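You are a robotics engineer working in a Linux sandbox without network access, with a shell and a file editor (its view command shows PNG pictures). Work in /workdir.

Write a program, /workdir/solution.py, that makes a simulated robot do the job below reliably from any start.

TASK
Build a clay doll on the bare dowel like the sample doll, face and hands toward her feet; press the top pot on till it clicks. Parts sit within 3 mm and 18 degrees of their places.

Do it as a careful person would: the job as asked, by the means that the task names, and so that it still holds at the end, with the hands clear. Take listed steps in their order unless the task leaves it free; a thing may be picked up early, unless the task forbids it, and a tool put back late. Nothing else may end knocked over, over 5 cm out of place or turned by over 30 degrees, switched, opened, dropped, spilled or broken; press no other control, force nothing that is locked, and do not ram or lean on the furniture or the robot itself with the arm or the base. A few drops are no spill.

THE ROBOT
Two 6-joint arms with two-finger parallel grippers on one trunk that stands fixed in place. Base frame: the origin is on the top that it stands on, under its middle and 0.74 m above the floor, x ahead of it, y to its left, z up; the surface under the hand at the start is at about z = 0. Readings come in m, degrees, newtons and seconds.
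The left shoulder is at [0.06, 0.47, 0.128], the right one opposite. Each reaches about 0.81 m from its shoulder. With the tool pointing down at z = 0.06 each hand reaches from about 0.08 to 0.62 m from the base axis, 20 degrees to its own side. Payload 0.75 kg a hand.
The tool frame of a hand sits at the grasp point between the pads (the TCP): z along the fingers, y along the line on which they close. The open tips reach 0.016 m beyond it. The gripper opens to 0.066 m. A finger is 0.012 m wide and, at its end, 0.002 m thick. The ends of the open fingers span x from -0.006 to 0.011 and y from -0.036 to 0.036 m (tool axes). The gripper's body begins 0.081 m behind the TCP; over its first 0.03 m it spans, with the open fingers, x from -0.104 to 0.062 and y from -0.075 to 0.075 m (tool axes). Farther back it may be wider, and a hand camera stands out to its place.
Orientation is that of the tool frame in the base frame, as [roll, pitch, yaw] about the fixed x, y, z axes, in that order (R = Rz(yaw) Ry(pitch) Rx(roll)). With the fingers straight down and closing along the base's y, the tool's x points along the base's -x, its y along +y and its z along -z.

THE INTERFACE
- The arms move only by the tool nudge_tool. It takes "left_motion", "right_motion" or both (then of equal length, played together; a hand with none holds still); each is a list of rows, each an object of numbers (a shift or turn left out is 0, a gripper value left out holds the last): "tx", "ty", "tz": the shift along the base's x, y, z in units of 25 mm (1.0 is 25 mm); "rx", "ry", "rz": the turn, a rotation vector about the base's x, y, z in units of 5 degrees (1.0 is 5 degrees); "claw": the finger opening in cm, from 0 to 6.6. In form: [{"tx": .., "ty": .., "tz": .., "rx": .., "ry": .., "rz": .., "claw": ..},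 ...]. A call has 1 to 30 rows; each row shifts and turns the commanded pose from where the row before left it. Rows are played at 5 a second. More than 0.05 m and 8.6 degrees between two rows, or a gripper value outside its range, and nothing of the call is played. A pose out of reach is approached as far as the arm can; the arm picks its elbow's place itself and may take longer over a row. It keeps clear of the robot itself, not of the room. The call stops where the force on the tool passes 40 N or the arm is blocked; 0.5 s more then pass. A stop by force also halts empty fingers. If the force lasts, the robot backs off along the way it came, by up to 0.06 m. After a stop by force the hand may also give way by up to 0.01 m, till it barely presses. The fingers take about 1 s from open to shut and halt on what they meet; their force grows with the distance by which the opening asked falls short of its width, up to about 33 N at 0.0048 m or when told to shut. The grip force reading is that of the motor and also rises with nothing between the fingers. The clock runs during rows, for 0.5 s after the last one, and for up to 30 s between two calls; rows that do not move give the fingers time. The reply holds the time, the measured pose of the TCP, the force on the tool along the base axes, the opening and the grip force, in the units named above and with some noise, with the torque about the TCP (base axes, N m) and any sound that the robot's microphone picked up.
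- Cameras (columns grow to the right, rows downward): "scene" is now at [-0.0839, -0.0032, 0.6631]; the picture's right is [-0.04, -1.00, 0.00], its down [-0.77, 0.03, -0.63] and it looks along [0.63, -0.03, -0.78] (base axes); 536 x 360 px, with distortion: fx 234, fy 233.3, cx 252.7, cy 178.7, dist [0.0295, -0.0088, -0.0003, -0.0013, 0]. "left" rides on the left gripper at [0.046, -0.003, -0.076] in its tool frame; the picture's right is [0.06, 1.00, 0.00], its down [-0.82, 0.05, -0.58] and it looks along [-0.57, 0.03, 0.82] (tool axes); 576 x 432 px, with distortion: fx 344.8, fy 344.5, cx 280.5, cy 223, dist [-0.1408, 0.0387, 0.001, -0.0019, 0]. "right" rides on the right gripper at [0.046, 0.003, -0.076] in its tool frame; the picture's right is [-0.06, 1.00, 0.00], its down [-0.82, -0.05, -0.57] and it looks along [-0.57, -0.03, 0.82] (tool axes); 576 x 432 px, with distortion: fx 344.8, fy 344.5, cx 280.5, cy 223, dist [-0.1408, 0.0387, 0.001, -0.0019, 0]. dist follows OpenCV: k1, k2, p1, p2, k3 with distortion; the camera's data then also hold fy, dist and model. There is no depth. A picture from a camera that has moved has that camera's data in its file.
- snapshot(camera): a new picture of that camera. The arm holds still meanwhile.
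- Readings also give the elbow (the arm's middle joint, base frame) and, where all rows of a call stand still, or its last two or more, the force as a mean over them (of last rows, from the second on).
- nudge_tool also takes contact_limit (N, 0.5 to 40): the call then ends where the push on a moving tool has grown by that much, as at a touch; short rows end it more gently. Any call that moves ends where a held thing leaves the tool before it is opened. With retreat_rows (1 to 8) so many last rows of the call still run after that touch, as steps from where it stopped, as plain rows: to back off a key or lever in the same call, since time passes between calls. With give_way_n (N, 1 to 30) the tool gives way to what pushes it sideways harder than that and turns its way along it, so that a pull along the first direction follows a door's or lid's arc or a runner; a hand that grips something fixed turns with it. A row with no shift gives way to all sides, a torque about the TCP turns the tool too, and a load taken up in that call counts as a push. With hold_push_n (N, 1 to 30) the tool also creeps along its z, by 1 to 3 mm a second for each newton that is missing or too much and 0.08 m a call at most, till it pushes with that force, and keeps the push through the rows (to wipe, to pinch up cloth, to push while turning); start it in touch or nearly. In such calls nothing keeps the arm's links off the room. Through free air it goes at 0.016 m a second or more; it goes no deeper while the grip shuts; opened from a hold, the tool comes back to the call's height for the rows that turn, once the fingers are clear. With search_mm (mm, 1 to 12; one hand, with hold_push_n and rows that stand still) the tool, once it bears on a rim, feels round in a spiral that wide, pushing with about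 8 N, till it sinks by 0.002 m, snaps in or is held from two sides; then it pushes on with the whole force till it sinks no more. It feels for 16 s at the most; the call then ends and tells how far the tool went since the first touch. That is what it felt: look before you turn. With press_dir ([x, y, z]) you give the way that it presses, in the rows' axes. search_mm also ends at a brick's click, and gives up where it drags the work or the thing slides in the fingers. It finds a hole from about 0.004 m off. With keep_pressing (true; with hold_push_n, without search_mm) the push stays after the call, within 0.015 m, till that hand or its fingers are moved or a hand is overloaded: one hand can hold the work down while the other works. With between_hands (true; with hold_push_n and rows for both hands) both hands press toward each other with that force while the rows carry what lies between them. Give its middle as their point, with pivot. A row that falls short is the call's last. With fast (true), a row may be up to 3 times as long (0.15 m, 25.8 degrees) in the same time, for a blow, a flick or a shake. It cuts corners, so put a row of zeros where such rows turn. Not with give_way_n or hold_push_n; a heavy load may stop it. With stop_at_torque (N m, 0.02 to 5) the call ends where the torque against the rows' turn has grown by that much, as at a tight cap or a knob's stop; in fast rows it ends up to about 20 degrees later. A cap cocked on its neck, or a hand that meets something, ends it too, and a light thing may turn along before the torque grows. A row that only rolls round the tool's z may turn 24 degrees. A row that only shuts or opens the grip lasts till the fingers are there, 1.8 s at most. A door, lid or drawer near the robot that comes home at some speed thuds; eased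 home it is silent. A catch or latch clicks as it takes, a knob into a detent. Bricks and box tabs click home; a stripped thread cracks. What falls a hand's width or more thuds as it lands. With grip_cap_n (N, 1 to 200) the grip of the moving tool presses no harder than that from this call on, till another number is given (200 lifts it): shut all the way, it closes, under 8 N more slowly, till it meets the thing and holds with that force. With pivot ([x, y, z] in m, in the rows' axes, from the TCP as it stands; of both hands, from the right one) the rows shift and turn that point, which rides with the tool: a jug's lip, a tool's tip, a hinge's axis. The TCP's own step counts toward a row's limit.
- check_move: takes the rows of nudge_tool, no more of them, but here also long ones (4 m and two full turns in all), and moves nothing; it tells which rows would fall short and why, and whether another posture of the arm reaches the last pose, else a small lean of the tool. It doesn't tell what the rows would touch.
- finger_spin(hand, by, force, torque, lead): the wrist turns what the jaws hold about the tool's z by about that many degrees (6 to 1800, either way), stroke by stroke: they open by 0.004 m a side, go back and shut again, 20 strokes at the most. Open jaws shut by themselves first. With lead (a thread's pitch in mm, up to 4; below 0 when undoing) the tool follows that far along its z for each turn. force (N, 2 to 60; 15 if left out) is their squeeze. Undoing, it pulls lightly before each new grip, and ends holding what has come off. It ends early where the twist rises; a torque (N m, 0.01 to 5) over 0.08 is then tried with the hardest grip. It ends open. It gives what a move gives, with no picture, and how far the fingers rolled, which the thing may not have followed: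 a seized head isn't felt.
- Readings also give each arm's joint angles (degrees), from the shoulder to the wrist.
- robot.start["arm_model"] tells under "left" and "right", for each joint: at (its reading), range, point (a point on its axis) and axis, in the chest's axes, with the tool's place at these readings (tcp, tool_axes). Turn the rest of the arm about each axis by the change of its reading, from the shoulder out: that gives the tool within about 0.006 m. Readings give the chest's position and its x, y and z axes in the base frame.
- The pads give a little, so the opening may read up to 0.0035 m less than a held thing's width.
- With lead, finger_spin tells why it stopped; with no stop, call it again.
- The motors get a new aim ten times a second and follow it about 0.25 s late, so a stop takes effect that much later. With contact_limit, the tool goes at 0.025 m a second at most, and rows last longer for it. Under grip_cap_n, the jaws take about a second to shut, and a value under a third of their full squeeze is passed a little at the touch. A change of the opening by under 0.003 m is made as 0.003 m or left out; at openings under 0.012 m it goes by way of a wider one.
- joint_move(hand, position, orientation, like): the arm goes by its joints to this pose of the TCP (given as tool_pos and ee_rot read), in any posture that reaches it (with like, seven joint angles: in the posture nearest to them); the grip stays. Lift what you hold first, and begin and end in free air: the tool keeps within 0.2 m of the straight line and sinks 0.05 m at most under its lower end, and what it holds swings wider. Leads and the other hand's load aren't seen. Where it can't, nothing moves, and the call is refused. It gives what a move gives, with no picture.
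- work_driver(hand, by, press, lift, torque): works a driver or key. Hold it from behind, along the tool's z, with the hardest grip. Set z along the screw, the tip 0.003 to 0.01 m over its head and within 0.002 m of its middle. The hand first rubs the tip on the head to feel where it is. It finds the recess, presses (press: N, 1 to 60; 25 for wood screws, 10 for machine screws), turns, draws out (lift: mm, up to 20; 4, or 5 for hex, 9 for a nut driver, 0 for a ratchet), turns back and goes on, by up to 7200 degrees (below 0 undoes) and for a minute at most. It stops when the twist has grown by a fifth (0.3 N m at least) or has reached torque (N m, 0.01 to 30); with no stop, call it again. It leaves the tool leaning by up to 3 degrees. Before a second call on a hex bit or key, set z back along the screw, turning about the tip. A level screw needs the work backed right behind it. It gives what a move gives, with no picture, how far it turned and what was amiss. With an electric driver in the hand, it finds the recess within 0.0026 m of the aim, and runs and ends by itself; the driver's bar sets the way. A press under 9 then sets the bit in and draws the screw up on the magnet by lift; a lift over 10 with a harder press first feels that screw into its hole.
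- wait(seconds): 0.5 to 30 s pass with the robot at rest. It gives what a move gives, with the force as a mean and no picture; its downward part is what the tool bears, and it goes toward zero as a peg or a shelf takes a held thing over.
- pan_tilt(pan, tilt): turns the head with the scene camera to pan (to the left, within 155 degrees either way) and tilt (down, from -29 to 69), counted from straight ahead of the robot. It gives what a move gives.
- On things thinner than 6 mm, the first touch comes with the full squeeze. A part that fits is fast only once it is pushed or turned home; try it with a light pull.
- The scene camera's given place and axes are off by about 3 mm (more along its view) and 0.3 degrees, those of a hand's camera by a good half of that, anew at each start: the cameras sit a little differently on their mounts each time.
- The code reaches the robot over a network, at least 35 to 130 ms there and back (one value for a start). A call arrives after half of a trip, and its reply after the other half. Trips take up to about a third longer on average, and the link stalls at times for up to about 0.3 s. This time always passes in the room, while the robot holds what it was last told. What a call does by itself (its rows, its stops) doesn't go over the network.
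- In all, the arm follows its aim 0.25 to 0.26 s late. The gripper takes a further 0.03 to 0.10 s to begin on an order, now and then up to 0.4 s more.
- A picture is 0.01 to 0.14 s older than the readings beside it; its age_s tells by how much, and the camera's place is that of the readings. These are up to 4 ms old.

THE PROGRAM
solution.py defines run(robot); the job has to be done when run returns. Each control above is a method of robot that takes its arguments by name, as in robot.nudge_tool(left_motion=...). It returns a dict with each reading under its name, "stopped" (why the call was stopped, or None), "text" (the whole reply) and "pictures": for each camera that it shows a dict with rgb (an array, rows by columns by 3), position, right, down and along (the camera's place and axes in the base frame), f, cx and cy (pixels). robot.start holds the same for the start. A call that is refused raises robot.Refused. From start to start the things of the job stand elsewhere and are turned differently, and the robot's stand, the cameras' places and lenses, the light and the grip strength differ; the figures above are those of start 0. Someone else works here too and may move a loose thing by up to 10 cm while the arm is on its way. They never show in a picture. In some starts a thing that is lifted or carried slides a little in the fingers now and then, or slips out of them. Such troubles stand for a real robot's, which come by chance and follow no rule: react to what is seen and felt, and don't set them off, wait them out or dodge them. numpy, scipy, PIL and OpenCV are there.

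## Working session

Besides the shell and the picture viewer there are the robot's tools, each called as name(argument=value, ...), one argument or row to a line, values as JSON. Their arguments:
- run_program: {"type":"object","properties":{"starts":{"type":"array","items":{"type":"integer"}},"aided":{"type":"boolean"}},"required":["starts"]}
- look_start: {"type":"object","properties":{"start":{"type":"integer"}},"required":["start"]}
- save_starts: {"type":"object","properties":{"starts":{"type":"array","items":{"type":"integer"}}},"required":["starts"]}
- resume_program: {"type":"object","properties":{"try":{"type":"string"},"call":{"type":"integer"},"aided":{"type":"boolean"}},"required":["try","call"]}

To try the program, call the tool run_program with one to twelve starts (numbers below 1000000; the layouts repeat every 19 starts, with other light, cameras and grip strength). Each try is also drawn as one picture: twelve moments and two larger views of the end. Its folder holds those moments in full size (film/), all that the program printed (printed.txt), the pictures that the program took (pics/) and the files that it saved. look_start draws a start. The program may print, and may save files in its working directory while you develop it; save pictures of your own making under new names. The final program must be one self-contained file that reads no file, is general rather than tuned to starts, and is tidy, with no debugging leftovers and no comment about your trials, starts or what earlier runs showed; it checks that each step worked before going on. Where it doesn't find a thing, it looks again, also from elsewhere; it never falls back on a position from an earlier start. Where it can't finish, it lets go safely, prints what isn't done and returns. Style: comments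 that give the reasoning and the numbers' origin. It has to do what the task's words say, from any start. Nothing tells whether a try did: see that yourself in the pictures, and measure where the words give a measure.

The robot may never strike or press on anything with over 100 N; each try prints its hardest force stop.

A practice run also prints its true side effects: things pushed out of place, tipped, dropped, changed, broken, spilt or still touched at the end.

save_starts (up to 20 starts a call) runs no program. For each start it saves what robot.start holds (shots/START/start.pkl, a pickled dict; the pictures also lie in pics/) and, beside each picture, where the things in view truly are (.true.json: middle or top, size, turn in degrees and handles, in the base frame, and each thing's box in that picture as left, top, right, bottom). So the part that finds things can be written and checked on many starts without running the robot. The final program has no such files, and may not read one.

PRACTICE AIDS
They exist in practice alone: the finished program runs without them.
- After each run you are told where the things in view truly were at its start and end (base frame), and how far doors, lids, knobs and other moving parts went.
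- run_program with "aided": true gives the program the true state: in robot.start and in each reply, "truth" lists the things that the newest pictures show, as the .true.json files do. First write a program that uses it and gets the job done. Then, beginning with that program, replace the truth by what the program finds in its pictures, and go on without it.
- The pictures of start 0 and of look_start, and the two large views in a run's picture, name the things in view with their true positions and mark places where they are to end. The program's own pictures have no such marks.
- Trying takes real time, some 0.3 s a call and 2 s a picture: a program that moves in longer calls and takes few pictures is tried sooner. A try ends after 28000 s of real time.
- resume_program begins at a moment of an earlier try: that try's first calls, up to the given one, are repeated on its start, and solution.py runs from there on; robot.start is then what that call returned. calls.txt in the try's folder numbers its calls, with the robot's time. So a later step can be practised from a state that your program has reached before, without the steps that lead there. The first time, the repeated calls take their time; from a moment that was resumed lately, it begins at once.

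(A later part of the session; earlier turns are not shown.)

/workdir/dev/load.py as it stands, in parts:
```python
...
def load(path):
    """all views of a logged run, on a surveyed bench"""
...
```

```bash
cd /workdir && cat src/f_find.py src/g_plan.py
```

```text
# ------------------------------------------------------------------------------ finding parts
# Leeway of a part in the tool frame: just as it was taken, and after it has slid.
TAKEN = np.array([0.7 * MM, 1 * MM, 0.7 * MM, 3 * DEG, 0.1 * DEG, 3 * DEG])
SLID = np.array([3 * MM, 1 * MM, 3 * MM, 4 * DEG, 8 * DEG, 4 * DEG])


def attitudes(name):
    """The ways in which a part may lie, each with a factor that favours the likelier ones."""
    def turns(count):
        return turn(2, np.arange(count) * 2 * np.pi / count)

    spins = turns(18 if name in FACING else 1)
    ways = [(T, 1.0) for T in spins]
    ways += [(H @ turn(1, 17 * DEG) @ inv(H) @ T, 0.97) for H in turns(6) for T in spins[::2]]      # on the board's edge
    ways += [(H @ turn(1, np.pi / 2) @ T, 0.95) for H in turns(15) for T in spins[::3]]
    if HEIGHTS[name] > 10 * MM:             # the flat rings are the same either way up
        ways += [(turn(1, np.pi) @ T, 0.93) for T in spins[::2]]
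    return ways


class Swatch:
    """How well the pixels of a view fit the colours of one kind of thing."""

    def __init__(self, view, thing):
        self.view = view
        self.colours = sorted({piece.colour for piece in thing.pieces})
        own = apply(inv(view.pose), thing.centre[None])[0]
        self.pixel = own[2] / view.f
        nearer = [t for t in view.things if t.name not in ("board", "fingers", thing.name)
                  and norm(t.pose[:2, 3] - view.pose[:2, 3]) < norm(thing.centre[:2] - view.pose[:2, 3])]
        glare = ramp(view.hsv[..., 1], 0.45, 0.25) * ramp(view.hsv[..., 2], 1.5, 2)       # tells nothing either way
        shows = (view.inside & (view.paint(nearer)[0] < 0)) * (1 - glare)
        self.maps = np.dstack([(likeness(view.hsv, colour) - 0.35) * shows for colour in self.colours])

    def agreement(self, thing, offsets):
        """Area on which the thing's colours are borne out, less that on which they are not, for each offset."""
        index, drawn = self.view.paint([thing])
        layer = np.array([self.colours.index(p.colour) if t is thing else -1 for t, p, _, _ in drawn] + [-1])
        stride = max(1, round(1.2 * MM / self.pixel))
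        layers = layer[index[::stride, ::stride]]
        v, u = np.nonzero(layers >= 0)
        moves = self.view.project(thing.centre + offsets) - self.view.project(thing.centre[None])
        uv = np.clip(np.round(np.c_[u, v] * stride + moves[:, None]), 0, self.view.size - 1).astype(int)
        return self.maps[uv[..., 1], uv[..., 0], layers[v, u]].sum(1) * (stride * self.pixel) ** 2


def refit(views, thing, reaches):
    """Put a thing in the views in place of its namesake and fit it; returns the share of its outline found."""
    for view in views:
        view.things = [t for t in view.things if t.name != thing.name] + [thing]
        view.slack = np.zeros(6)
    return adjust(views, [thing], reaches)[thing]


def best_fit(views, trials, offsets, reaches):
    """Of many trial poses (thing, factor), the one that fits the views best once it is refined.

    Returns it with the share of its outline that was found.
    """
    swatches = [Swatch(view, trials[0][0]) for view in views]
    merits = []
    for thing, factor in trials:
        scores = sum(swatch.agreement(thing, offsets) for swatch in swatches)
        thing.pose = thing.home = shift(*offsets[scores.argmax()]) @ thing.pose
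        merits.append(scores.max() * factor)
    results = {}
    for k in np.argsort(merits)[::-1][:5]:
        thing, factor = trials[k]
        share = refit(views, thing, reaches)
        results[thing] = sum(swatch.agreement(thing, np.zeros((1, 3)))[0] for swatch in swatches) * factor * (1 + share)
    best = max(results, key=results.get)
    return best, refit(views, best, reaches[-3:]) if results[best] > 0 else 0


def lattice(reach, step, axes):
    """Offsets on a square grid in the plane of two axes."""
    steps = np.arange(-reach, reach + step / 2, step)
    offsets = np.zeros((len(steps) ** 2, 3))
    offsets[:, axes] = np.stack(np.meshgrid(steps, steps), -1).reshape(-1, 2)
    return offsets


class Finder(Bench):
    """Finds out exactly how the parts lie, on the bench and in the hand."""

    def refresh(self):
        """Follow up, in a scene picture, things that are plainly no longer where they were."""
        view = self.look()
        for thing in [self.stand, *self.parts.values()]:
            if self.spot(thing.name, [view], thing.centre, 0.02)[1] < 0.15:
                foot, score = self.spot(thing.name, [view], thing.centre, 0.13)
                if score > 0.3:
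                    thing.pose = thing.home = shift(*foot) @ turn(2, bearing(thing.pose[:, 0]))

    def search(self, name):
        """Look for a part all over the bench: with the scene camera, then from above with each hand's."""
        self.parts.pop(name, None)
        for arm in self.arms:
            self.rest(arm)
        foot, score = self.spot(name, [self.look()])
        for arm, x, y in ((self.right, 0.35, -0.25), (self.right, 0.1, -0.25), (self.right, 0.4, 0),
                          (self.left, 0.35, 0.25), (self.left, 0.1, 0.25)):
            if score > 0.25:
                break
            views = self.inspect(arm, np.array([x, y, 0]), (0.32, 0.4), 1)
            foot, score = self.spot(name, views) if views else (foot, 0)
        if score <= 0.25:
            raise Trouble(f"the {name} was not found")
        self.parts[name] = Thing(name, shift(*foot))

    def inspect(self, arm, target, distances, count):
        """Up to `count` pictures of a place, from the nearest postures that differ by 30 degrees in their sight."""
        self.engage(arm)
        if arm.opening < OPEN - 2 * MM:     # the fingers hide least when they are wide open
            arm.grip(OPEN)
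        poses, q = self.lookouts(arm, target, distances, (55, 70, 85, 100), 0.025)
        sights = poses[:, :3, :3] @ SIGHT
        views, open_to_try = [], np.ones(len(q), bool)
        while len(views) < count and open_to_try.any():
            effort = norm((q - arm.goal) * [1, 1, 1, 0.6, 0.6, 0.4], axis=1)
            k = np.flatnonzero(open_to_try)[effort[open_to_try].argmin()]
            open_to_try &= sights @ sights[k] < np.cos(30 * DEG)
            self.travel(arm, poses[k])
            views.append(self.look(arm))
        return views

    def engage(self, arm):
        """Get the other arm out of the way and this one ready."""
        self.rest(self.left if arm is self.right else self.right)
        if not arm.calibrated:
            self.calibrate(arm)

    def locate(self, name):
        """Measure the pose of a loose part from two close pictures."""
        for _ in range(4):
            if name not in self.parts:
                self.search(name)
            aim = self.parts[name].centre
            views = self.inspect(self.right, aim, (0.17, 0.23), 2)
            if len(views) < 2:
                views = self.inspect(self.left, aim, (0.17, 0.23), 2) or views
            foot, score = self.spot(name, views, aim, 0.13)
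            if score < 0.2:
                del self.parts[name]
            elif norm(foot[:2] - aim[:2]) > 0.035:
                self.parts[name] = Thing(name, shift(*foot))
            elif self.pose_part(name, views, foot):
                return self.parts[name]
            else:
                del self.parts[name]
        raise Trouble(f"the {name} could not be made out")

    def pose_part(self, name, views, foot):
        trials = []
        for T, factor in attitudes(name):
            points = apply(T, RIMS[name])
            middle = np.r_[T[:2, 2] * HEIGHTS[name] / 2, points[:, 2].min()]
            trials.append((Thing(name, shift(*foot - middle) @ T, LOOSE), factor))
        part, share = best_fit(views, trials, lattice(9 * MM, 1.5 * MM, [0, 1]), (10, 7, 5, 3, 2))
        if tilt_of(part.pose) < 30 * DEG:   # it stands flat, unless it plainly leans on the board's edge
            level = self.level(part.centre, RADII[name] + 4 * MM)
            height = self.ground(part.centre) if level else BOARD[2] * (part.pose[2, 3] > BOARD[2] / 2)
            flat = Thing(name, upright(part.pose, height), leeway(5, 0.5, 0.05, 10))
            flat_share = refit(views, flat, (7, 5, 3, 2))
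            if level or flat_share > share - 0.06 or tilt_of(part.pose) < 3 * DEG:
                part, share = flat, flat_share
        self.parts[name] = part
        note("posed", name, part, share, views)
        return share > 0.4

    def fit_stand(self, views, reaches, others=()):
        """Fit the stand's place; its feet are out of sight from close by, so its turn is kept."""
        self.stand.home = upright(self.stand.pose, self.ground(self.stand.centre))
        self.stand.give = leeway(3, 1, 0.05, 0.01)
        return adjust(views, [self.stand, *others], reaches)

    def find_on_dowel(self, arm, name):
        """The part, if it is on the dowel above the finished ones, else None."""
        seat = raised(self.stand.pose, SEATS[name])
        view = self.look(arm)
        self.stand.pieces = doll(self.stacked) + dowel(self.stacked + 1)
        part = Thing(name, seat, leeway(3, 4, 0.5, 20))
        view.things = view.things + [part]
        shares = self.fit_stand([view], (14, 8, 5, 3, 2), [part])
        self.stand.pieces = doll(self.stacked) + dowel(self.stacked)
        note("placed", name, part, shares[part], [view])
        note("rel", name, step_to(raised(self.stand.pose, SEATS[name]), part.pose) / np.repeat([MM, DEG], 3), shares[self.stand])
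        return part if shares[part] > 0.35 else None

    def measure_held(self, arm, view):
        """Update the pose of the held part in the tool frame; returns by how much its mouth has moved.

        The part's distance and its turn about the line of the pads hardly show in its outline, and
        its pose on the bench tells them better.  So that is kept unless the part has plainly slid.
        """
        held, close, before = arm.held, view.in_hand(), arm.held.pose
        reaches = 16, 10, 6, 4, 2, 2
        share = refit([close], held, reaches[3:])
        slid = [Thing(held.name, before, give) for give in (SLID * [1, 1, 1, 1, 0.01, 1], SLID, SLID)]
        fits = [(thing, refit([close], thing, some)) for thing, some in zip(slid, (reaches, reaches[2:], reaches))]
        if max(share, *(fit[1] for fit in fits)) < 0.5:
            about = shift(*(before[:3, 3] + before[:3, 2] * GRIPS[held.name][0] * MM))
            trials = [(Thing(held.name, about @ turn(1, angle) @ inv(about) @ before, SLID), 1)
                      for angle in np.arange(-48, 49, 8) * DEG]
            fits.append(best_fit([close], trials, lattice(15 * MM, 1.5 * MM, [0, 2]), reaches))
        other, other_share = max(fits, key=lambda fit: fit[1])
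        note("fits", held.name, share, np.array([fit[1] for fit in fits]) * 100, step_to(held.pose, other.pose) / np.repeat([MM, DEG], 3))
        if other_share > share + 0.08:
            held.pose, held.home, share = other.pose, other.pose, other_share
        note("held", held.name, held, share, [close], arm)
        if share < 0.3:
            held.pose = before
            raise Trouble(f"the {held.name} is not in the hand as it should be")
        return norm(step_to(before, held.pose)[:3])


# ----------------------------------------------------------------------------- planning grips
# The fingers close across a part's axis, so that they centre it.  For each part, in mm and degrees:
# the height of the grip (where the part is widest), how far beyond the TCP the pads meet it (low
# grips need the very tips), its width, and the best pitch of the hand.  The pitch is a trade: the
# housing on top of the hand has to pass the dowel, the camera underneath has to clear the table.
GRIPS = {"skirt": (10, 9, 57, 36), "frill": (6, 11, 49, 37), "bodice": (20, 5, 47, 48), "necklace": (5, 11, 24, 55),
         "head": (18.4, 6, 39.5, 50), "pad": (5, 11, 30, 55), "large pot": (13.4, 7, 42.5, 50),
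         "small pot": (10, 9, 29.5, 60)}
PITCHES = np.array([32, 35, 38, 41, 45, 50, 55, 60, 66, 73, 81, 90]) * DEG
AZIMUTHS = np.arange(-180, 180, 10) * DEG
# The bodice is held by its shoulders or between hands and back; the fingers have to pass the head's bun.
SIDES = {"bodice": AZIMUTHS[::9], "head": AZIMUTHS[np.abs(np.sin(AZIMUTHS)) < 0.66]}
BACK_OFF = shift(0, 0, -45 * MM)            # the hand comes and goes along its fingers
LIFT, HOVER = 25 * MM, 28 * MM
DROP = 3 * MM                               # a part that hangs high in the fingers may settle by this much
ENOUGH, AMPLE = 5 * MM, 22 * MM             # clearances


def opening_for(name):
    return min(OPEN, (GRIPS[name][2] + 20) * MM)


def grasps(name):
    """Tool poses in the part's frame, by pitch and azimuth."""
    height, depth = np.array(GRIPS[name][:2]) * MM
    azimuths = SIDES.get(name, AZIMUTHS)
    pinch = np.array([3.3 * MM, 0, depth])
    x, _, z = FINGER[0] * MM - pinch        # the fingers' lowest corner stays 1.5 mm above the part's underside
    poses = np.array([shift(0, 0, max(height, 1.5 * MM + z * np.sin(pitch) + x * np.cos(pitch)))
                      @ pointing(azimuths, np.full(len(azimuths), pitch)) @ shift(*-pinch) for pitch in PITCHES])
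    if name == "bodice":                    # half way between its hands and its back
        poses[:, 1::2] = shift(5.5 * MM, 0, 5 * MM) @ poses[:, 1::2]
    return poses


class Planner(Finder):
    """Chooses grips that work both where a part is taken and where it has to go."""

    def room(self, arm, poses, name, ignore=None):
        """The least clearance over the first axis of `poses`; 10 degrees to a joint's limit count as 2 cm."""
        result = np.full(poses.shape[1:-2], AMPLE)
        for q in arm.joints_at(poses):
            free = result > 0
            spare = ENOUGH + 0.1 * np.nan_to_num(np.minimum(q - JOINTS_LOW, JOINTS_HIGH - q)[free].min(-1))
            gap = self.clearance(arm, q[free], opening_for(name), ignore=ignore, close=True)
            result[free] = np.min([result[free], spare, gap], 0)
        return result

    def room_on_bench(self, arm, tools, part):
        way = np.array([tools, tools @ BACK_OFF, raised(tools, LIFT), tools @ shift(0, 0, -20 * MM)])
        return self.room(arm, way, part.name, part)

    def room_on_dowel(self, arm, grips, name):
        heights = np.linspace(SEATS[name], DOWEL_TOP + HOVER, 6)
        way = [raised(self.stand.pose, height) @ grips for height in heights]
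        return self.room(arm, np.array(way + [way[0] @ BACK_OFF]), name)

    def final_grasps(self, arm, name):
        """The grasps of a part, each with the room that it leaves on the way down the dowel."""
        grips = grasps(name)
        room = self.room_on_dowel(arm, grips, name)
        if name not in FACING:              # a round part may go on with any side to the front
            room = np.broadcast_to(room.max(1, keepdims=True), room.shape)
        liking = np.broadcast_to(-0.3 * MM * np.abs(PITCHES / DEG - GRIPS[name][3])[:, None], room.shape)
        usable = room > ENOUGH
        return grips[usable], room[usable], liking[usable]

    def best_final(self, arm, part, finals):
        """The best of the final grasps for a part as it lies, and its room (below ENOUGH: there is none)."""
        grips, room, liking = finals
        if not len(grips):
            return None, -1
        here = self.room_on_bench(arm, part.pose @ grips, part)
        both = np.minimum(here, room)
        best = np.where(both > ENOUGH, both + 0.2 * (here + room) + liking, -1).argmax()
        return grips[best], both[best]

    def heading_on_dowel(self, arm):
        """The turn of the held part about the dowel that leaves the hand most room, or None."""
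        name, grip = arm.held.name, inv(arm.held.pose)
        yaws = np.array([0, -3, 3, -6, 6]) * DEG if name in FACING else AZIMUTHS
        room = self.room_on_dowel(arm, turn(2, yaws) @ raised(grip, DROP), name)
        if name in FACING:
            merit = np.minimum(room, 2 * ENOUGH) - 0.02 * np.abs(yaws)
        else:                               # among the roomy headings, the one with the wrist least twisted
            q = arm.joints_at(raised(self.stand.pose, DOWEL_TOP) @ turn(2, yaws) @ grip)
            merit = room - 0.004 * np.nan_to_num(np.abs(q[:, 3]) + np.abs(q[:, 4] - 55 * DEG))
        best = np.where(room > 0.6 * ENOUGH, merit, -1).argmax()
        return yaws[best] if room[best] > 0.6 * ENOUGH else None

    def staging(self, arm, part, grip, finals):
        """A free, flat place on which `arm` can stand the part so that the right arm has a final grasp."""
        places = GRID[::9][(np.abs(GRID[::9] - [0.3, -0.12]) < [0.2, 0.26]).all(1)]
        radius = norm(RIMS[part.name][:, :2], axis=1).max()
        flat = self.level(places, radius + 5 * MM)
        space = np.min([norm(places - [x, y], axis=1) - r - radius for x, y, r, _ in self.obstacles(part)], 0)
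        merit = np.where(flat & (space > 0.015), np.minimum(space, 0.06) - 0.15 * norm(places - [0.3, -0.15], axis=1), -1)
        yaws, best = turn(2, AZIMUTHS[::2]), (ENOUGH, None)
        for _ in range(25):
            if merit.max() == -1 or best[0] > 3 * ENOUGH:
                break
            place = places[merit.argmax()]
            merit[norm(places - place, axis=1) < 0.04] = -1
            poses = shift(*place, self.ground(place)) @ yaws
            room = self.room_on_bench(arm, poses @ raised(grip, DROP), part)
            for k in np.argsort(-room)[:len(yaws) if part.name in FACING else 1]:
                if room[k] > best[0]:
                    then = self.room_on_bench(self.right, poses[k] @ finals[0], part).clip(None, finals[1])
                    both = min(room[k], then.max(initial=-1))
                    best = max(best, (both, poses[k]), key=lambda pair: pair[0])
        return best[1]

    def choose(self, part):
        """An arm and a grasp for a part: one that can go on to the dowel, or else one that can move it."""
        for arm in self.arms:
            grip, room = self.best_final(arm, part, self.final_grasps(arm, part.name))
            if room > ENOUGH:
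                return arm, grip
        finals = self.final_grasps(self.right, part.name)
        grips = grasps(part.name)
        steepness = np.broadcast_to(-0.01 * np.abs(PITCHES - 65 * DEG)[:, None], grips.shape[:2]).ravel()
        grips = grips.reshape(-1, 4, 4)
        for arm in self.arms:
            room = self.room_on_bench(arm, part.pose @ grips, part)
            for k in np.argsort(-(room + steepness))[:40:3]:
                if room[k] > ENOUGH and self.staging(arm, part, grips[k], finals) is not None:
                    return arm, grips[k]
        raise Trouble(f"no way to grip the {part.name}")
```

```bash
cd /workdir && cat src/h_build.py src/z_run.py dev/tail.py dev/exp4.py dev/n.sh dev/lib.py dev/load.py dev/sub.py dev/dry.py
```

```text
# ---------------------------------------------------------------------------------- building
# Where to try the bore's mouth after a miss, in mm along and across the hand's heading.  The dowel's
# cone guides it in from 2.5 mm off, and the camera is least sure of the distance.
RETRIES = [(0, 0), (2.5, 0), (-2.5, 0), (0, 2.5), (0, -2.5), (4.5, 0), (-4.5, 0)]
ENGAGED = 6.5 * MM                          # the cone is 3 mm long and the bore's chamfer 1 mm
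TIGHT, FIRM = 7, 24                         # newtons: more than the joints' friction; less than the grip holds


class Builder(Planner):
    """Takes the parts one by one and threads them on the dowel."""

    def mouth(self, arm):
        """Where the lower end of the held part's bore is, from the foot of the stand."""
        return (arm.tool @ arm.held.pose - self.stand.pose)[:3, 3]

    def pick(self, arm, part, grip):
        name, flat = part.name, tilt_of(part.pose) < 1 * DEG
        self.engage(arm)
        arm.grip(opening_for(name))
        self.travel(arm, part.pose @ grip @ BACK_OFF)
        # A last look from where the hand now is takes out what is left of the arm's errors.
        view = self.look(arm)
        part.home, part.give = part.pose, leeway(2, 0.7, 0.05, 3) if flat else leeway(2, 2, 2, 3)
        view.give = np.full(6, 1e-6)
        share = refit([view], part, (14, 8, 5, 3, 2))
        note("near", name, part, share, [view])
        if share < 0.35:
            raise Trouble(f"the {name} is no longer where it was")
        target = part.pose @ grip
        for short in (18 * MM, 5 * MM, 0):
            arm.creep(target @ shift(0, 0, -short), 0.004)
        arm.trim(np.zeros(3), target[:3, 3], [target[:3, 1], [0, 0, 1]])
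        note("at", name, step_to(target, arm.tool))
        arm.grip(0)
        note("gripped", name, arm.opening)
        if arm.opening < 0.55 * GRIPS[name][2] * MM:
            raise Trouble(f"the fingers missed the {name}")
        arm.held = Thing(name, inv(arm.tool) @ part.pose, TAKEN if flat else SLID / 3)
        arm.held.pose[1, 3] = inv(grip)[1, 3]           # the fingers have centred it
        self.parts.pop(name, None)
        arm.creep(raised(target, LIFT), 0.005)
        self.measure_held(arm, self.look(arm))

    def let_go(self, arm):
        """Open the fingers and draw them back."""
        name, arm.held = arm.held.name, None
        arm.relax()
        arm.grip(opening_for(name))
        arm.slide(arm.tool_at(arm.goal) @ BACK_OFF, 0.006)

    def set_down(self, arm):
        held = arm.held
        place = self.staging(arm, held, inv(held.pose), self.final_grasps(self.right, held.name))
        if place is None:
            raise Trouble(f"no place to put the {held.name} down")
        self.travel(arm, raised(place, LIFT) @ inv(held.pose))
        self.measure_held(arm, self.look(arm))
        for height in (10 * MM, 3 * MM, -1.5 * MM):
            arm.creep(raised(place, height) @ inv(held.pose))
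        self.parts[held.name] = Thing(held.name, place)
        self.let_go(arm)

    def sight_dowel(self, arm, views):
        """Add a picture to `views`, and measure in them both the held part and the dowel."""
        view = self.look(arm)
        self.measure_held(arm, view)
        view.things = view.things + [Thing(arm.held.name, view.pose @ inv(arm.mount) @ arm.held.pose)]
        view.give = leeway(0.1, 0.1, 0.03, 0.03)
        views.append(view)
        share = self.fit_stand(views, (30, 15, 8, 4, 2, 2) if len(views) == 1 else (8, 5, 3, 2))[self.stand]
        note("dowel", "stand", self.stand, share, [view])
        if share < 0.4:
            raise Trouble("the dowel is not where it was")

    def over_dowel(self, arm, yaw, height):
        """The tool's pose with the held part on the dowel's axis."""
        return raised(self.stand.pose, height) @ turn(2, yaw) @ inv(arm.held.pose)

    def enter(self, arm, yaw):
        """Bring the held part's bore over the tip of the dowel."""
        name, views = arm.held.name, []
        self.travel(arm, self.over_dowel(arm, yaw, DOWEL_TOP + HOVER))
        self.sight_dowel(arm, views)
        # The thin dowel shows its distance only when it is seen from both sides.
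        for aside in (-25 * MM, 25 * MM):
            pose = self.over_dowel(arm, yaw, DOWEL_TOP + 20 * MM) @ shift(0, aside, 0)
            if self.clearance(arm, arm.joints_at(pose[None]))[0] > 2 * ENOUGH:
                arm.creep(pose, 0.008)
                self.sight_dowel(arm, views)
        for along, across in RETRIES:
            for above in (18 * MM, 12 * MM):
                arm.creep(self.over_dowel(arm, yaw, DOWEL_TOP + above), 0.006)
            self.sight_dowel(arm, views)
            line = self.over_dowel(arm, yaw, DOWEL_TOP)
            offset = turn(2, bearing(line[:, 1])) @ [across * MM, -along * MM, 0, 0]
            line, place = shift(*offset[:3]) @ line, self.stand.pose[:3, 3] + offset[:3]
            for above, within in ((10 * MM, 0.5 * MM), (4 * MM, 0.8 * MM)):
                arm.slide(raised(line, above), 0.002)
                off = arm.trim(arm.held.pose[:3, 3], place, np.eye(3)[:2], within)
                note("centred", name, off, self.mouth(arm)[2] - DOWEL_TOP, tilt_of(arm.tool @ arm.held.pose) / DEG)
            if self.sink(arm, line):
                self.stand.pose = shift(*offset[:3]) @ self.stand.pose
                return
            arm.slide(raised(line, 12 * MM), 0.004, 0)
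        raise Trouble(f"the {name} missed the dowel")

    def sink(self, arm, line):
        """Lower the held part from `line`, its pose level with the tip; True if it goes on.

        It is pushed lightly while it may be resting on the tip, and firmly once the cone is inside,
        since some bores are a tight fit.
        """
        arm.slide(raised(line, -4 * MM), 0.0015)
        for _ in range(10):
            depth = DOWEL_TOP - self.mouth(arm)[2]
            most = np.interp(depth, [1 * MM, 2.5 * MM, 3.5 * MM], [3, 8, FIRM])
            if arm.push >= most:
                break
            arm.bear_down(raised(line, -np.clip(depth, 2 * MM, ENGAGED) - 4 * MM), most, 0.0015)
            self.measure_held(arm, self.look(arm))
            note("entered", arm.held.name, self.mouth(arm) - [0, 0, DOWEL_TOP], arm.push * MM, tilt_of(arm.tool @ arm.held.pose) / DEG * MM)
            if tilt_of(arm.tool @ arm.held.pose) > 10 * DEG or norm(self.mouth(arm)[:2]) > 7 * MM:
                break
            if self.mouth(arm)[2] < DOWEL_TOP - ENGAGED:
                return True
        return False

    def lower(self, arm, yaw):
        """Guide the held part down the dowel: in long steps while it runs freely, else in short ones."""
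        name, seat = arm.held.name, SEATS[arm.held.name]
        goal = height = self.mouth(arm)[2]
        stuck = 0
        while height > seat + 2.5 * MM and stuck < 2:
            free = arm.push < TIGHT and height - goal < 5 * MM
            step = np.clip(height - seat - 6 * MM, 8 * MM, 25 * MM) if free else 5 * MM
            goal = max(seat - 2 * MM, min(goal, height - step))
            arm.bear_down(self.over_dowel(arm, yaw, goal), FIRM, 0.004)
            if not free and self.measure_held(arm, self.look(arm)) > 2 * MM:
                return
            stuck += arm.push >= FIRM and self.mouth(arm)[2] > height - 0.5 * MM
            height = self.mouth(arm)[2]
            note("down", name, goal, self.mouth(arm) - [0, 0, goal], arm.push)

    def press(self, arm):
        while not arm.clicked and arm.push < 40:
            arm.play([arm.goal] * 3, push=arm.push + 4)
            note("press", str(arm.push), self.mouth(arm) / MM, arm.reply[arm.side + "_contact_force"], [l for l in arm.reply["text"].splitlines() if "_" not in l and "chest" not in l].__repr__())
            if self.measure_held(arm, self.look(arm)) > 2 * MM:
                break

    def add(self, name):
        for _ in range(4):
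            part = self.locate(name)
            arm, grip = self.choose(part)
            note("chose", name, arm.side, np.arcsin(-grip[2, 2]) / DEG, bearing((part.pose @ grip)[:, 2]) / DEG)
            self.pick(arm, part, grip)
            yaw = self.heading_on_dowel(arm)
            if yaw is not None:
                note("heading", name, bearing((self.stand.pose @ turn(2, yaw) @ inv(arm.held.pose))[:, 2]) / DEG)
                self.enter(arm, yaw)
                self.lower(arm, yaw)
                if name == ORDER[-1]:
                    self.press(arm)
                self.let_go(arm)
                self.find_on_dowel(arm, name)
                self.stacked += 1
                self.stand.pieces = doll(self.stacked) + dowel(self.stacked)
                return
            self.set_down(arm)


def run(robot):
    builder = Builder(robot)
    builder.survey()
    builder.calibrate(builder.right)
    for name in ORDER:
        builder.add(name)
    for arm in builder.arms:
        builder.rest(arm)


# ---- development wrapper (not part of the final program)
import pickle as _pickle, traceback as _tb, time as _time
np.set_printoptions(precision=2, suppress=True, linewidth=200)
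class _Rec:
    def __init__(s, r):
        s._r = r; s.start = r.start; s.Refused = r.Refused; s.log = [('start', {}, s._strip(r.start))]; s.truth = {}
        s._tr(r.start)
    def _tr(s, d):
        for t in d.get('truth') or []: s.truth[t['name']] = t
    def _strip(s, d):
        d = dict(d); d['pictures'] = {k: {a: b for a, b in p.items() if a != 'rgb'} for k, p in (d.get('pictures') or {}).items()}; return d
    def __getattr__(s, n):
        def f(**k):
            try: d = getattr(s._r, n)(**k)
            except s.Refused as e:
                s.log.append((n, k, {'refused': str(e)})); raise
            s.log.append((n, k, s._strip(d))); s._tr(d); return d
        return f
_TN = {'doll skirt':'skirt','doll frill':'frill','doll bodice':'bodice','doll necklace':'necklace','doll head':'head','pot pad':'pad','large water pot':'large pot','small water pot':'small pot','doll stand':'stand','sample doll':'sample'}
def _overlay(v, name, s=1.0):
    im = cv2.resize((255*np.clip(v.rgb[:,:,::-1]/2.2,0,1)**.8).astype('u1'),None,fx=s,fy=s,interpolation=cv2.INTER_CUBIC); index, drawn = v.paint(v.things)
    for k,(t,p,c,l) in enumerate(drawn):
        if t.name in ('board','arm'): continue
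        for u in v.outline(index,drawn,k)[1]: cv2.circle(im,(int((u[0]+.5)*s*16-8),int((u[1]+.5)*s*16-8)),12,(0,255,0) if p.colour not in('green','teal') else (255,0,255),-1,cv2.LINE_AA,4)
    return im[::-1,::-1].copy() if v.f > 300 else im
def _f(x):
    if isinstance(x, str): return x
    x = np.asarray(x, float)
    return '%.2f' % x if x.ndim == 0 else '[' + ' '.join('%.1f' % y for y in x) + ']'
def note(what, name, *a):
    k = len(REC.log) - 1; out = []
    if a and isinstance(a[0], Thing):
        t, share, views = a[:3]; arm = a[3] if len(a) > 3 else None
        P = arm.tool @ t.pose if arm else t.pose
        out = ['%.2f' % share, _f(P[:3, 3] / MM), 'tilt %.1f yaw %.0f' % (tilt_of(P) / DEG, bearing(P[:, 0]) / DEG), 'moved', _f(step_to(t.home, t.pose) / np.repeat([MM, DEG], 3))]
        T = [x for n, x in REC.truth.items() if _TN.get(n) == name]
        if T: out += ['TRUE', _f(np.array(T[0]['centre']) / MM), 'tilt %d yaw %d' % (T[0]['tilt'], (T[0]['yaw'] + 90) % 360 - 180)]
        DUMP.append((k, what, name, t.pose, t.home, [(v.k, v.side, v.tint, v.pose, [(x.name, x.pose) for x in v.things if x.name in SHAPES]) for v in views], arm and arm.tool))
        for i, v in enumerate(views):
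            w = copy(v); w.things = [x for x in v.things if x.name != t.name] + [t]
            cv2.imwrite('n%03d_%s_%s%d.jpg' % (k, what, name.replace(' ', ''), i), _overlay(w, name))
    elif what == 'at': out = [_f(a[0] / np.repeat([MM, DEG], 3))]
    elif what in ('gripped', 'entered'): out = [_f(x if isinstance(x, str) else np.asarray(x) / MM) for x in a]
    elif what in ('centred', 'down'): out = [_f(np.asarray(x) / MM) for x in a[:-1]] + [_f(a[-1])]
    else: out = [_f(x) for x in a]
    with open('notes.txt', 'a') as f: f.write(' '.join([str(k), what, name] + out) + '\n')
_run = run
DUMP = []
_view = Arm.view
def _view2(arm, picture):
    v = _view(arm, picture); v.k, v.side, v.tint = len(REC.log) - 1, arm.side, arm.tint; return v
Arm.view = _view2
def run(robot):
    global REC
    REC = r = _Rec(robot); t = _time.process_time()
    try: _run(r)
    except Exception: print(_tb.format_exc()[-400:])
    finally: _pickle.dump(r.log, open('log.pkl', 'wb')); _pickle.dump(DUMP, open('dump.pkl', 'wb'))
    print('calls', len(r.log), 'cpu %.0f' % (_time.process_time() - t))


def run(robot):
    arm = Arm(robot, "right")
    p0 = arm.reading[:3, 3].copy()
    def say(x):
        d = robot.snapshot(camera="right"); T = {t["name"]: t for t in d["truth"]}; p = T["large water pot"]; s = T.get("doll stand", {})
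        print(x, (arm.reading[:3, 3] - p0) / MM, arm.reply["right_contact_force"], p["centre"], p["tilt"], s.get("centre"), s.get("tilt"), [l for l in arm.heard.splitlines() if "_" not in l and not l.startswith(("chest", "time", "head", "right j"))])
    T0 = arm.tool; push = 0
    for i in range(22):
        z = arm.reading[2, 3] - p0[2]
        g = arm.line(arm.tool_at(arm.goal), raised(T0, z), 0.002)
        g = np.vstack([g, g[-1], g[-1]]); new = min(push + 5, 35) if i == 0 or z > z0 - 3 * MM else push - 2
        arm.play(g, pushes=np.linspace(push, new, len(g))); push, z0 = new, z; say(push)
        if arm.reading[2, 3] - p0[2] < -44 * MM: break
    arm.goal = arm.q
    arm.play([arm.goal] * 3, pushes=[push * .6, push * .3, 0]); say("unload")
    arm.grip(0.06); robot.wait(seconds=1); say("released")
#!/bin/bash
# n.sh run pattern [cols] [scale]: montage of the note pictures
rm -f /tmp/a.png; cd /workdir; python3 dev/mont.py /tmp/a.png ${3:-4} ${4:-0.7} $(ls runs/$1/n*.jpg | grep -E "$2" | head -${5:-16})
import pickle,json,os,sys,glob,time
sys.path.insert(0,'/workdir/dev')
for _f in sorted(glob.glob('/workdir/src/[a-y]_*.py')): exec(compile(open(_f).read(),_f,'exec'))
from mont import montage
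np.set_printoptions(precision=2,suppress=True,linewidth=200)
TN={'doll skirt':'skirt','doll frill':'frill','doll bodice':'bodice','doll necklace':'necklace','doll head':'head','pot pad':'pad','large water pot':'large pot','small water pot':'small pot','doll stand':'stand','sample doll':'sample','narrow project board':'board'}
def truth(T):
    o={}
    for t in T:
        n=TN.get(t['name'])
        if n is None: continue
        R=turn(2,(t['yaw']-90)*DEG); off={'head':-.0065,'bodice':.0065,'sample':.0025}.get(n,0)
        c=np.array(t['centre'])-R[:3,0]*off; c[2]=t['foot_top_z'][0] if t['tilt']<2 else c[2]-HEIGHTS.get(n,0)/2
        o[n]=Thing(n,shift(*c)@R,STANDING); o[n].tilt=t['tilt']
    return o
def picture(v,s=1,gamma=.8): return cv2.resize((255*np.clip(v.rgb[:,:,::-1]/2.2,0,1)**gamma).astype('u1'),None,fx=s,fy=s,interpolation=cv2.INTER_CUBIC)
def overlay(v,s=1.5,things=None,crop=None,flip=True,pad=25):
    im=picture(v,s); index,drawn=v.paint(v.things if things is None else things); box=[]
    for k,(t,p,c,l) in enumerate(drawn):
        _,at,n=v.outline(index,drawn,k)
        if crop is not None and (t is crop or t.name==crop): box.append(v.pixels(l))
        for u in at: cv2.circle(im,(int((u[0]+.5)*s*16-8),int((u[1]+.5)*s*16-8)),10,(0,255,0) if p.colour not in('green','teal') else (255,0,255),-1,cv2.LINE_AA,4)
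    if crop is not None:
        if not box: return None
        b=np.vstack(box); a=np.clip((b.min(0)-pad)*s,0,None).astype(int); b=np.clip((b.max(0)+pad)*s,0,None).astype(int); im=im[a[1]:b[1],a[0]:b[0]]
        if im.size==0: return None
    return im[::-1,::-1].copy() if flip and v.f>300 else im
class Done(BaseException): pass
class Replay:
    class Refused(Exception): pass
    def __init__(s,path,stop=None):
        s.path=path if path.startswith('runs') else 'runs/'+path; s.log=pickle.load(open(s.path+'/log.pkl','rb')); s.k=0; s.stop=stop; s.truth={}
        F=sorted((f for f in glob.glob(s.path+'/pics/*.png') if '/000_' not in f),key=lambda f:int(os.path.basename(f).split('_')[0])); s.files={(0,c):f'{s.path}/pics/000_{c}.png' for c in('scene','left','right')}
        s.files.update(zip([(k,c) for k,l in enumerate(s.log) if k for c in l[2].get('pictures',{})],F))
        s.start=s.get(0)
    def get(s,k):
        d=dict(s.log[k][2]); d['pictures']={c:dict(p,rgb=cv2.imread(s.files[k,c])[:,:,::-1]) for c,p in d.get('pictures',{}).items()}
        for t in d.get('truth') or []: s.truth[t['name']]=t
        return d
    def __getattr__(s,n):
        if n.startswith('_'): raise AttributeError(n)
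        def f(**k):
            s.k+=1
            if s.k>=len(s.log) or s.k==s.stop: raise Done('end')
            if s.log[s.k][0]!=n: raise Done(f'diverged at {s.k}: {n} for {s.log[s.k][0]}')
            return s.get(s.k)
        return f

def note(*a): pass
exec(open('/workdir/dev/lib.py').read())
def load(path):
    """all views of a logged run, on a surveyed bench"""
    r=Replay(path); b=Bench(r); b.survey(); V={'right':[],'left':[]}
    for k in range(r.k+1,len(r.log)):
        n,a,_=r.log[k]; d=r.get(k)
        if 'right_tool_pos' in d:
            for arm in b.arms: arm.read(d)
        if n=='snapshot' and a['camera']!='scene':
            arm=getattr(b,a['camera']); v=arm.view(d['pictures'][arm.side]); v.things=b.things; v.k=k; v.opening=arm.opening; v.truth=dict(r.truth); V[arm.side].append(v)
    return r,b,V
def sub(f,a,b,n=1):
    f='/workdir/src/'+f if '/' not in f else f
    s=open(f).read(); assert s.count(a)>=1,(f,a); assert n==0 or s.count(a)==n,(f,a,s.count(a)); open(f,'w').write(s.replace(a,b))
def between(f,a,b,new):
    f='/workdir/src/'+f; s=open(f).read(); i=s.index(a); j=s.index(b,i+1) if b else len(s); open(f,'w').write(s[:i]+new+s[j:])
# kinematic stand-in: follows rows exactly, always returns the start pictures
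exec(open('/workdir/dev/lib.py').read())
class Dry:
    def __init__(s,n): s.start=pickle.load(open(f'shots/{n}/start.pkl','rb')); s.d=dict(s.start); s.T={}; s.rows=0
    def nudge_tool(s,**k):
        for side in ('left','right'):
            if side+'_motion' not in k: continue
            if side not in s.T: s.T[side]=Arm(s,side).command
            for r in k[side+'_motion']:
                st=np.array([r.get(a,0) for a in('tx','ty','tz','rx','ry','rz')])*np.repeat([.025,5*DEG],3); s.rows+=1
                assert norm(st[:3])<.05 and norm(st[3:])<8.6*DEG,st
                s.T[side]=moved(s.T[side],st)
            q=joints_for(side,s.T[side]); T=links(side,q-sag(side,q))[2]
            s.d[side+'_tool_pos']=T[:3,3]; s.d[side+'_ee_rot']=Rotation.from_matrix(T[:3,:3]).as_euler('xyz',degrees=True)
        return s.d
    def snapshot(s,camera): return s.start
    def pan_tilt(s,**k): return s.d
if __name__=='__main__':
  exec(open('dev/exp1.py').read())
  for n in map(int,sys.argv[1:]):
    r=Dry(n); t=time.time(); run(r); print(n,r.rows,time.time()-t)
```

```bash
cd /workdir && ls runs | tail -20; python3 - <<'E'
import pickle
L=pickle.load(open('runs/021_start3/log.pkl','rb'))
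import collections
c=collections.Counter()
for k,(n,a,d) in enumerate(L):
    for l in d.get('text','').splitlines():
        if '_' not in l and not l.startswith(('chest','time','head','right j','left j')): c[l[:200]]+=1
for l,v in c.most_common(30): print(v,l)
print(L[415][2]['text']); print(L[415][2].keys())
print([t for t in L[-3][2].get('truth',[]) or []][:3])
E
grep -A40 "chose small" runs/021_start3/notes.txt | grep -v -E "fits|stock" | cut -c1-200; tail -22 runs/021_start3/notes.txt | cut -c1-220; cat runs/021_start3/printed.txt | tail -30
```

```text
011_start9
012_start3
013_start15
013_start3
014_start15
014_start3
015_start15
015_start3
016_start15
017_start15
017_start16
017_start3
017_start9
018_start3
019_start3
020_start3
021_start15
021_start16
021_start3
021_start9
123 taken
1 heard: snap
time: 571.4
left_tool_pos: [0.2979, 0.5001, 0.2997]
left_ee_rot: [179.8, 20.0, -179.9]
left_contact_force: [-0.1, 0.4, -0.1]
left_torque: [-0.01, 0.0, -0.01]
left_grip_width: 0.066
left_gripper_force: 0.0
left_joint angles: [-9.9, -33.9, 0.0, 109.0, 3.2, 85.2, -9.5]
left_elbow: [-0.0557, 0.4501, 0.4101]
right_tool_pos: [0.2342, -0.0029, 0.2323]
right_ee_rot: [-174.4, 33.0, -101.0]
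right_contact_force: [-0.4, -4.1, 21.0]
right_torque: [0.1, 0.07, 0.1]
right_grip_width: 0.0281
right_gripper_force: 32.1
right_joint angles: [69.7, 5.8, 0.0, 88.3, -0.6, 52.6, -7.4]
right_elbow: [0.0912, -0.3861, 0.42]
right joints allow a turn about the tool's z of: [180.0, -160.0]
chest position: [-0.0, -0.0001, 0.128]
chest axes: [[1.0, 0.0, 0.0002], [0.0, 1.0, 0.0], [-0.0002, 0.0, 1.0]]
head pan, tilt: [0.1, 58.0]
dict_keys(['stopped', 'text', 'time', 'left_tool_pos', 'left_ee_rot', 'left_contact_force', 'left_torque', 'left_grip_width', 'left_gripper_force', 'left_joint angles', 'left_elbow', 'right_tool_pos', 'right_ee_rot', 'right_contact_force', 'right_torque', 'right_grip_width', 'right_gripper_force', 'right_joint angles', 'right_elbow', "right joints allow a turn about the tool's z of", 'chest position', 'chest axes', 'head pan, tilt', 'truth', 'pictures'])
[{'name': 'doll skirt', 'centre': [0.238, -0.015, 0.042], 'size': [0.058, 0.058, 0.034], 'yaw': 175.0, 'tilt': 0, 'foot_top_z': [0.025, 0.059]}, {'name': 'doll frill', 'centre': [0.238, -0.015, 0.073], 'size': [0.049, 0.049, 0.028], 'yaw': -81.0, 'tilt': 0, 'foot_top_z': [0.059, 0.087]}, {'name': 'doll bodice', 'centre': [0.244, -0.015, 0.105], 'size': [0.052, 0.043, 0.036], 'yaw': 95.0, 'tilt': 0, 'foot_top_z': [0.087, 0.123]}]
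369 chose small pot right 60.00 -35.42
372 near small pot 0.97 [418.8 -279.4 0.4] tilt 0.0 yaw 24 moved [0.3 -0.1 0.3 0.0 -0.0 -0.2] TRUE [415.0 -282.0 13.0] tilt 0 yaw -160
378 at small pot [3.3 -1.3 -0.7 0.1 -1.1 0.1]
379 gripped small pot 28.10
381 held small pot 0.95 [419.0 -273.4 28.9] tilt 0.7 yaw 23 moved [0.0 0.0 0.0 0.0 0.0 0.0] TRUE [417.0 -277.0 40.0] tilt 1 yaw -160
381 heading small pot 73.13
384 held small pot 0.94 [242.1 -10.6 250.4] tilt 0.4 yaw 130 moved [-0.0 0.0 0.1 -0.1 -0.0 0.1] TRUE [242.0 -11.0 262.0] tilt 0 yaw -53
384 dowel stand 0.88 [239.1 -13.4 9.6] tilt 0.0 yaw 0 moved [0.2 0.6 0.6 0.0 -0.0 0.0] TRUE [238.0 -16.0 115.0] tilt 0 yaw 0
386 held small pot 0.94 [261.0 -20.0 234.6] tilt 0.8 yaw 130 moved [-0.1 0.0 0.1 -0.0 -0.0 0.4] TRUE [261.0 -20.0 246.0] tilt 1 yaw -53
386 dowel stand 0.70 [238.9 -13.6 9.9] tilt 0.0 yaw 0 moved [-0.2 -0.1 0.9 0.0 -0.0 0.0] TRUE [238.0 -16.0 115.0] tilt 0 yaw 0
388 held small pot 0.84 [216.0 -6.4 249.5] tilt 0.5 yaw 130 moved [-0.0 0.0 0.1 0.1 -0.0 0.5] TRUE [216.0 -7.0 261.0] tilt 1 yaw -52
388 dowel stand 0.72 [238.8 -14.0 10.2] tilt 0.0 yaw 0 moved [-0.1 -0.4 1.2 0.0 -0.0 0.0] TRUE [238.0 -16.0 115.0] tilt 0 yaw 0
391 held small pot 0.91 [238.6 -16.1 234.9] tilt 0.5 yaw 131 moved [-0.0 -0.0 0.1 -0.0 -0.0 0.2] TRUE [239.0 -16.0 247.0] tilt 0 yaw -52
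391 dowel stand 0.71 [238.8 -13.9 10.2] tilt 0.0 yaw 0 moved [-0.0 0.1 1.2 0.0 -0.0 0.0] TRUE [238.0 -16.0 115.0] tilt 0 yaw 0
395 centred small pot 2.31 9.89 0.24
398 centred small pot 0.26 3.63 0.47
401 held small pot 0.93 [239.8 -13.4 221.6] tilt 0.2 yaw 130 moved [-0.2 0.0 0.2 -0.1 -0.0 0.3] TRUE [240.0 -14.0 234.0] tilt 0 yaw -53
401 entered small pot [0.9 0.5 -1.5] 1.96 0.16
403 held small pot 0.88 [238.2 -15.6 215.6] tilt 0.9 yaw 131 moved [0.1 0.0 -0.2 -0.2 0.0 -0.3] TRUE [238.0 -16.0 227.0] tilt 1 yaw -53
403 entered small pot [-0.6 -1.7 -7.6] 4.81 0.90
404 down small pot 198.00 [-0.5 0.1 3.8] 3.46
405 press 7.458848107028039 [-0.1 0.5 201.7] [0.1 -0.3 11.2] ['time: 563.8', "right joints allow a turn about the tool's z of: [180.0, -160.0]", 'head pan, tilt: [0.1, 58.0]']
406 held small pot 0.79 [238.7 -13.6 212.0] tilt 0.8 yaw 130 moved [0.3 -0.0 -0.5 0.5 0.0 0.4] TRUE [239.0 -14.0 224.0] tilt 0 yaw -52
407 press 11.45884810702804 [-0.6 -0.3 201.7] [1.2 1.7 13.6] ['time: 565.3', "right joints allow a turn about the tool's z of: [180.0, -160.0]", 'head pan, tilt: [0.1, 58.0]']
408 held small pot 0.74 [238.3 -14.1 211.8] tilt 0.9 yaw 130 moved [0.3 -0.0 -0.4 0.5 0.0 0.2] TRUE [238.0 -15.0 223.0] tilt 0 yaw -52
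409 press 15.45884810702804 [-1.0 -0.6 201.6] [-1.6 -3.9 11.8] ['time: 566.8', "right joints allow a turn about the tool's z of: [180.0, -160.0]", 'head pan, tilt: [0.1, 58.0]']
410 held small pot 0.69 [237.8 -14.5 211.8] tilt 0.7 yaw 131 moved [0.3 -0.0 -0.4 0.0 0.0 -0.4] TRUE [238.0 -15.0 223.0] tilt 0 yaw -52
411 press 19.45884810702804 [-0.9 -0.5 201.5] [-1.5 -6.2 13.1] ['time: 568.4', "right joints allow a turn about the tool's z of: [180.0, -160.0]", 'head pan, tilt: [0.1, 58.0]']
412 held small pot 0.67 [238.0 -14.4 211.7] tilt 0.6 yaw 131 moved [0.3 -0.0 -0.4 -0.0 0.0 -0.3] TRUE [238.0 -15.0 223.0] tilt 0 yaw -52
413 press 23.45884810702804 [-0.7 -0.8 200.6] [-2.0 -2.9 18.7] ['time: 569.9', "right joints allow a turn about the tool's z of: [180.0, -160.0]", 'head pan, tilt: [0.1, 58.0]', 'heard: snap']
414 fits small pot 0.69 [68.5 73.9 56.8] [0.3 0.1 1.2 -0.5 3.7 -0.5]
414 held small pot 0.69 [238.1 -14.7 210.8] tilt 0.5 yaw 131 moved [0.2 -0.0 -0.4 -0.2 0.0 -0.1] TRUE [238.0 -15.0 222.0] tilt 0 yaw -52
415 press 27.45884810702804 [-0.5 -0.2 200.6] [-0.4 -4.1 21.0] ['time: 571.4', "right joints allow a turn about the tool's z of: [180.0, -160.0]", 'head pan, tilt: [0.1, 58.0]']
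416 fits small pot 0.70 [66.7 73.9 61.4] [0.3 -0.2 1.1 -1.3 3.9 -1.1]
416 held small pot 0.70 [238.5 -14.1 210.8] tilt 1.2 yaw 130 moved [0.1 -0.2 -0.4 1.0 0.0 0.1] TRUE [239.0 -14.0 222.0] tilt 0 yaw -52
417 press 31.45884810702804 [-0.4 -0.3 200.3] [-0.1 -0.8 25.9] ['time: 573.0', "right joints allow a turn about the tool's z of: [180.0, -160.0]", 'head pan, tilt: [0.1, 58.0]']
418 fits small pot 0.69 [67.6 74.1 59.6] [0.4 -0.1 1.1 1.0 3.9 2.0]
418 held small pot 0.69 [238.3 -14.2 210.7] tilt 0.8 yaw 130 moved [0.0 -0.1 -0.5 0.4 0.0 -0.1] TRUE [238.0 -14.0 222.0] tilt 0 yaw -52
419 press 35.45884810702804 [-0.8 -0.5 200.1] [1.6 -1.5 24.7] ['time: 574.5', "right joints allow a turn about the tool's z of: [180.0, -160.0]", 'head pan, tilt: [0.1, 58.0]']
420 fits small pot 0.72 [68.5 76.4 59.6] [0.4 0.3 1.1 -0.6 3.6 1.2]
420 held small pot 0.72 [238.0 -14.5 210.7] tilt 0.7 yaw 130 moved [-0.1 -0.1 -1.0 0.8 0.0 0.4] TRUE [238.0 -15.0 222.0] tilt 0 yaw -52
421 press 39.45884810702804 [-1.0 -0.7 200.2] [-0.1 -3.2 24.1] ['time: 576.0', "right joints allow a turn about the tool's z of: [180.0, -160.0]", 'head pan, tilt: [0.1, 58.0]']
422 fits small pot 0.71 [66.7 73.0 57.0] [0.5 -0.1 1.0 1.0 3.6 1.9]
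422 held small pot 0.71 [237.8 -14.4 210.6] tilt 0.5 yaw 130 moved [-0.4 -0.0 -1.1 0.3 0.0 0.1] TRUE [238.0 -15.0 222.0] tilt 0 yaw -52
423 press 43.45884810702804 [-1.3 -1.4 191.6] [1.5 0.9 23.1] ['time: 577.6', "right joints allow a turn about the tool's z of: [180.0, -160.0]", 'head pan, tilt: [0.1, 58.0]']
424 fits small pot 0.23 [28.7 32.1 23.8 65.2] [0.7 -0.5 -12.7 3.4 27.6 -1.1]
424 held small pot 0.65 [236.0 -21.5 212.0] tilt 28.3 yaw 134 moved [0.0 0.0 0.0 0.0 0.0 0.0] TRUE [238.0 -16.0 222.0] tilt 0 yaw -52
428 placed small pot 0.91 [239.0 -12.6 210.0] tilt 0.2 yaw 4 moved [0.1 1.3 -0.2 0.1 -0.1 3.1] TRUE [238.0 -15.0 222.0] tilt 0 yaw -52
428 rel small pot [0.7 1.8 0.2 0.1 -0.1 3.1] 0.52
429 stock  [-0.5 3.7 0.2 -0.1 0.1 0.1]
calls 430 cpu 30
```

```bash
cd /workdir && python3 - <<'E'
import json,glob
f=glob.glob('shots/3/pics/*scene.true.json')[0]
for t in (lambda d: d if isinstance(d,list) else d.get('things',d))(json.load(open(f))): print(t)
E
```

```text
{'name': 'doll skirt', 'centre': [0.106, -0.061, 0.017], 'size': [0.058, 0.058, 0.034], 'yaw': -78.0, 'tilt': 0, 'foot_top_z': [0.0, 0.034], 'box': [244, 195, 268, 220]}
{'name': 'doll frill', 'centre': [0.279, -0.139, 0.023], 'size': [0.049, 0.049, 0.028], 'yaw': 156.0, 'tilt': 0, 'foot_top_z': [0.009, 0.037], 'box': [263, 132, 281, 151]}
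{'name': 'doll bodice', 'centre': [0.077, -0.165, 0.018], 'size': [0.052, 0.043, 0.036], 'yaw': -180.0, 'tilt': 0, 'foot_top_z': [0.0, 0.036], 'box': [293, 200, 312, 220]}
{'name': 'doll necklace', 'centre': [0.348, -0.011, 0.014], 'size': [0.025, 0.025, 0.009], 'yaw': 148.0, 'tilt': 0, 'foot_top_z': [0.009, 0.018], 'box': [216, 124, 224, 133]}
{'name': 'doll head', 'centre': [0.263, -0.218, 0.027], 'size': [0.039, 0.052, 0.036], 'yaw': -47.0, 'tilt': 0, 'foot_top_z': [0.009, 0.045], 'box': [293, 132, 313, 148]}
{'name': 'pot pad', 'centre': [0.14, -0.188, 0.005], 'size': [0.03, 0.03, 0.009], 'yaw': 126.0, 'tilt': 0, 'foot_top_z': [0.0, 0.009], 'box': [297, 180, 309, 193]}
{'name': 'large water pot', 'centre': [0.355, -0.126, 0.025], 'size': [0.043, 0.043, 0.032], 'yaw': 159.0, 'tilt': 0, 'foot_top_z': [0.009, 0.041], 'box': [254, 110, 269, 125]}
{'name': 'small water pot', 'centre': [0.415, -0.282, 0.013], 'size': [0.03, 0.03, 0.025], 'yaw': -70.0, 'tilt': 0, 'foot_top_z': [0.0, 0.025], 'box': [304, 89, 314, 101]}
{'name': 'sample doll', 'centre': [0.238, 0.215, 0.122], 'size': [0.09, 0.095, 0.226], 'yaw': 90.0, 'tilt': 0, 'foot_top_z': [0.009, 0.235], 'box': [83, 122, 157, 197]}
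{'name': 'doll stand', 'centre': [0.235, -0.02, 0.115], 'size': [0.09, 0.09, 0.213], 'yaw': 90.0, 'tilt': 0, 'foot_top_z': [0.009, 0.222], 'box': [213, 112, 249, 180]}
{'name': 'narrow project board', 'centre': [0.275, -0.02, 0.005], 'size': [0.6, 0.19, 0.009], 'yaw': 90.0, 'tilt': 0, 'foot_top_z': [0.0, 0.009], 'box': [111, 106, 348, 206]}
```

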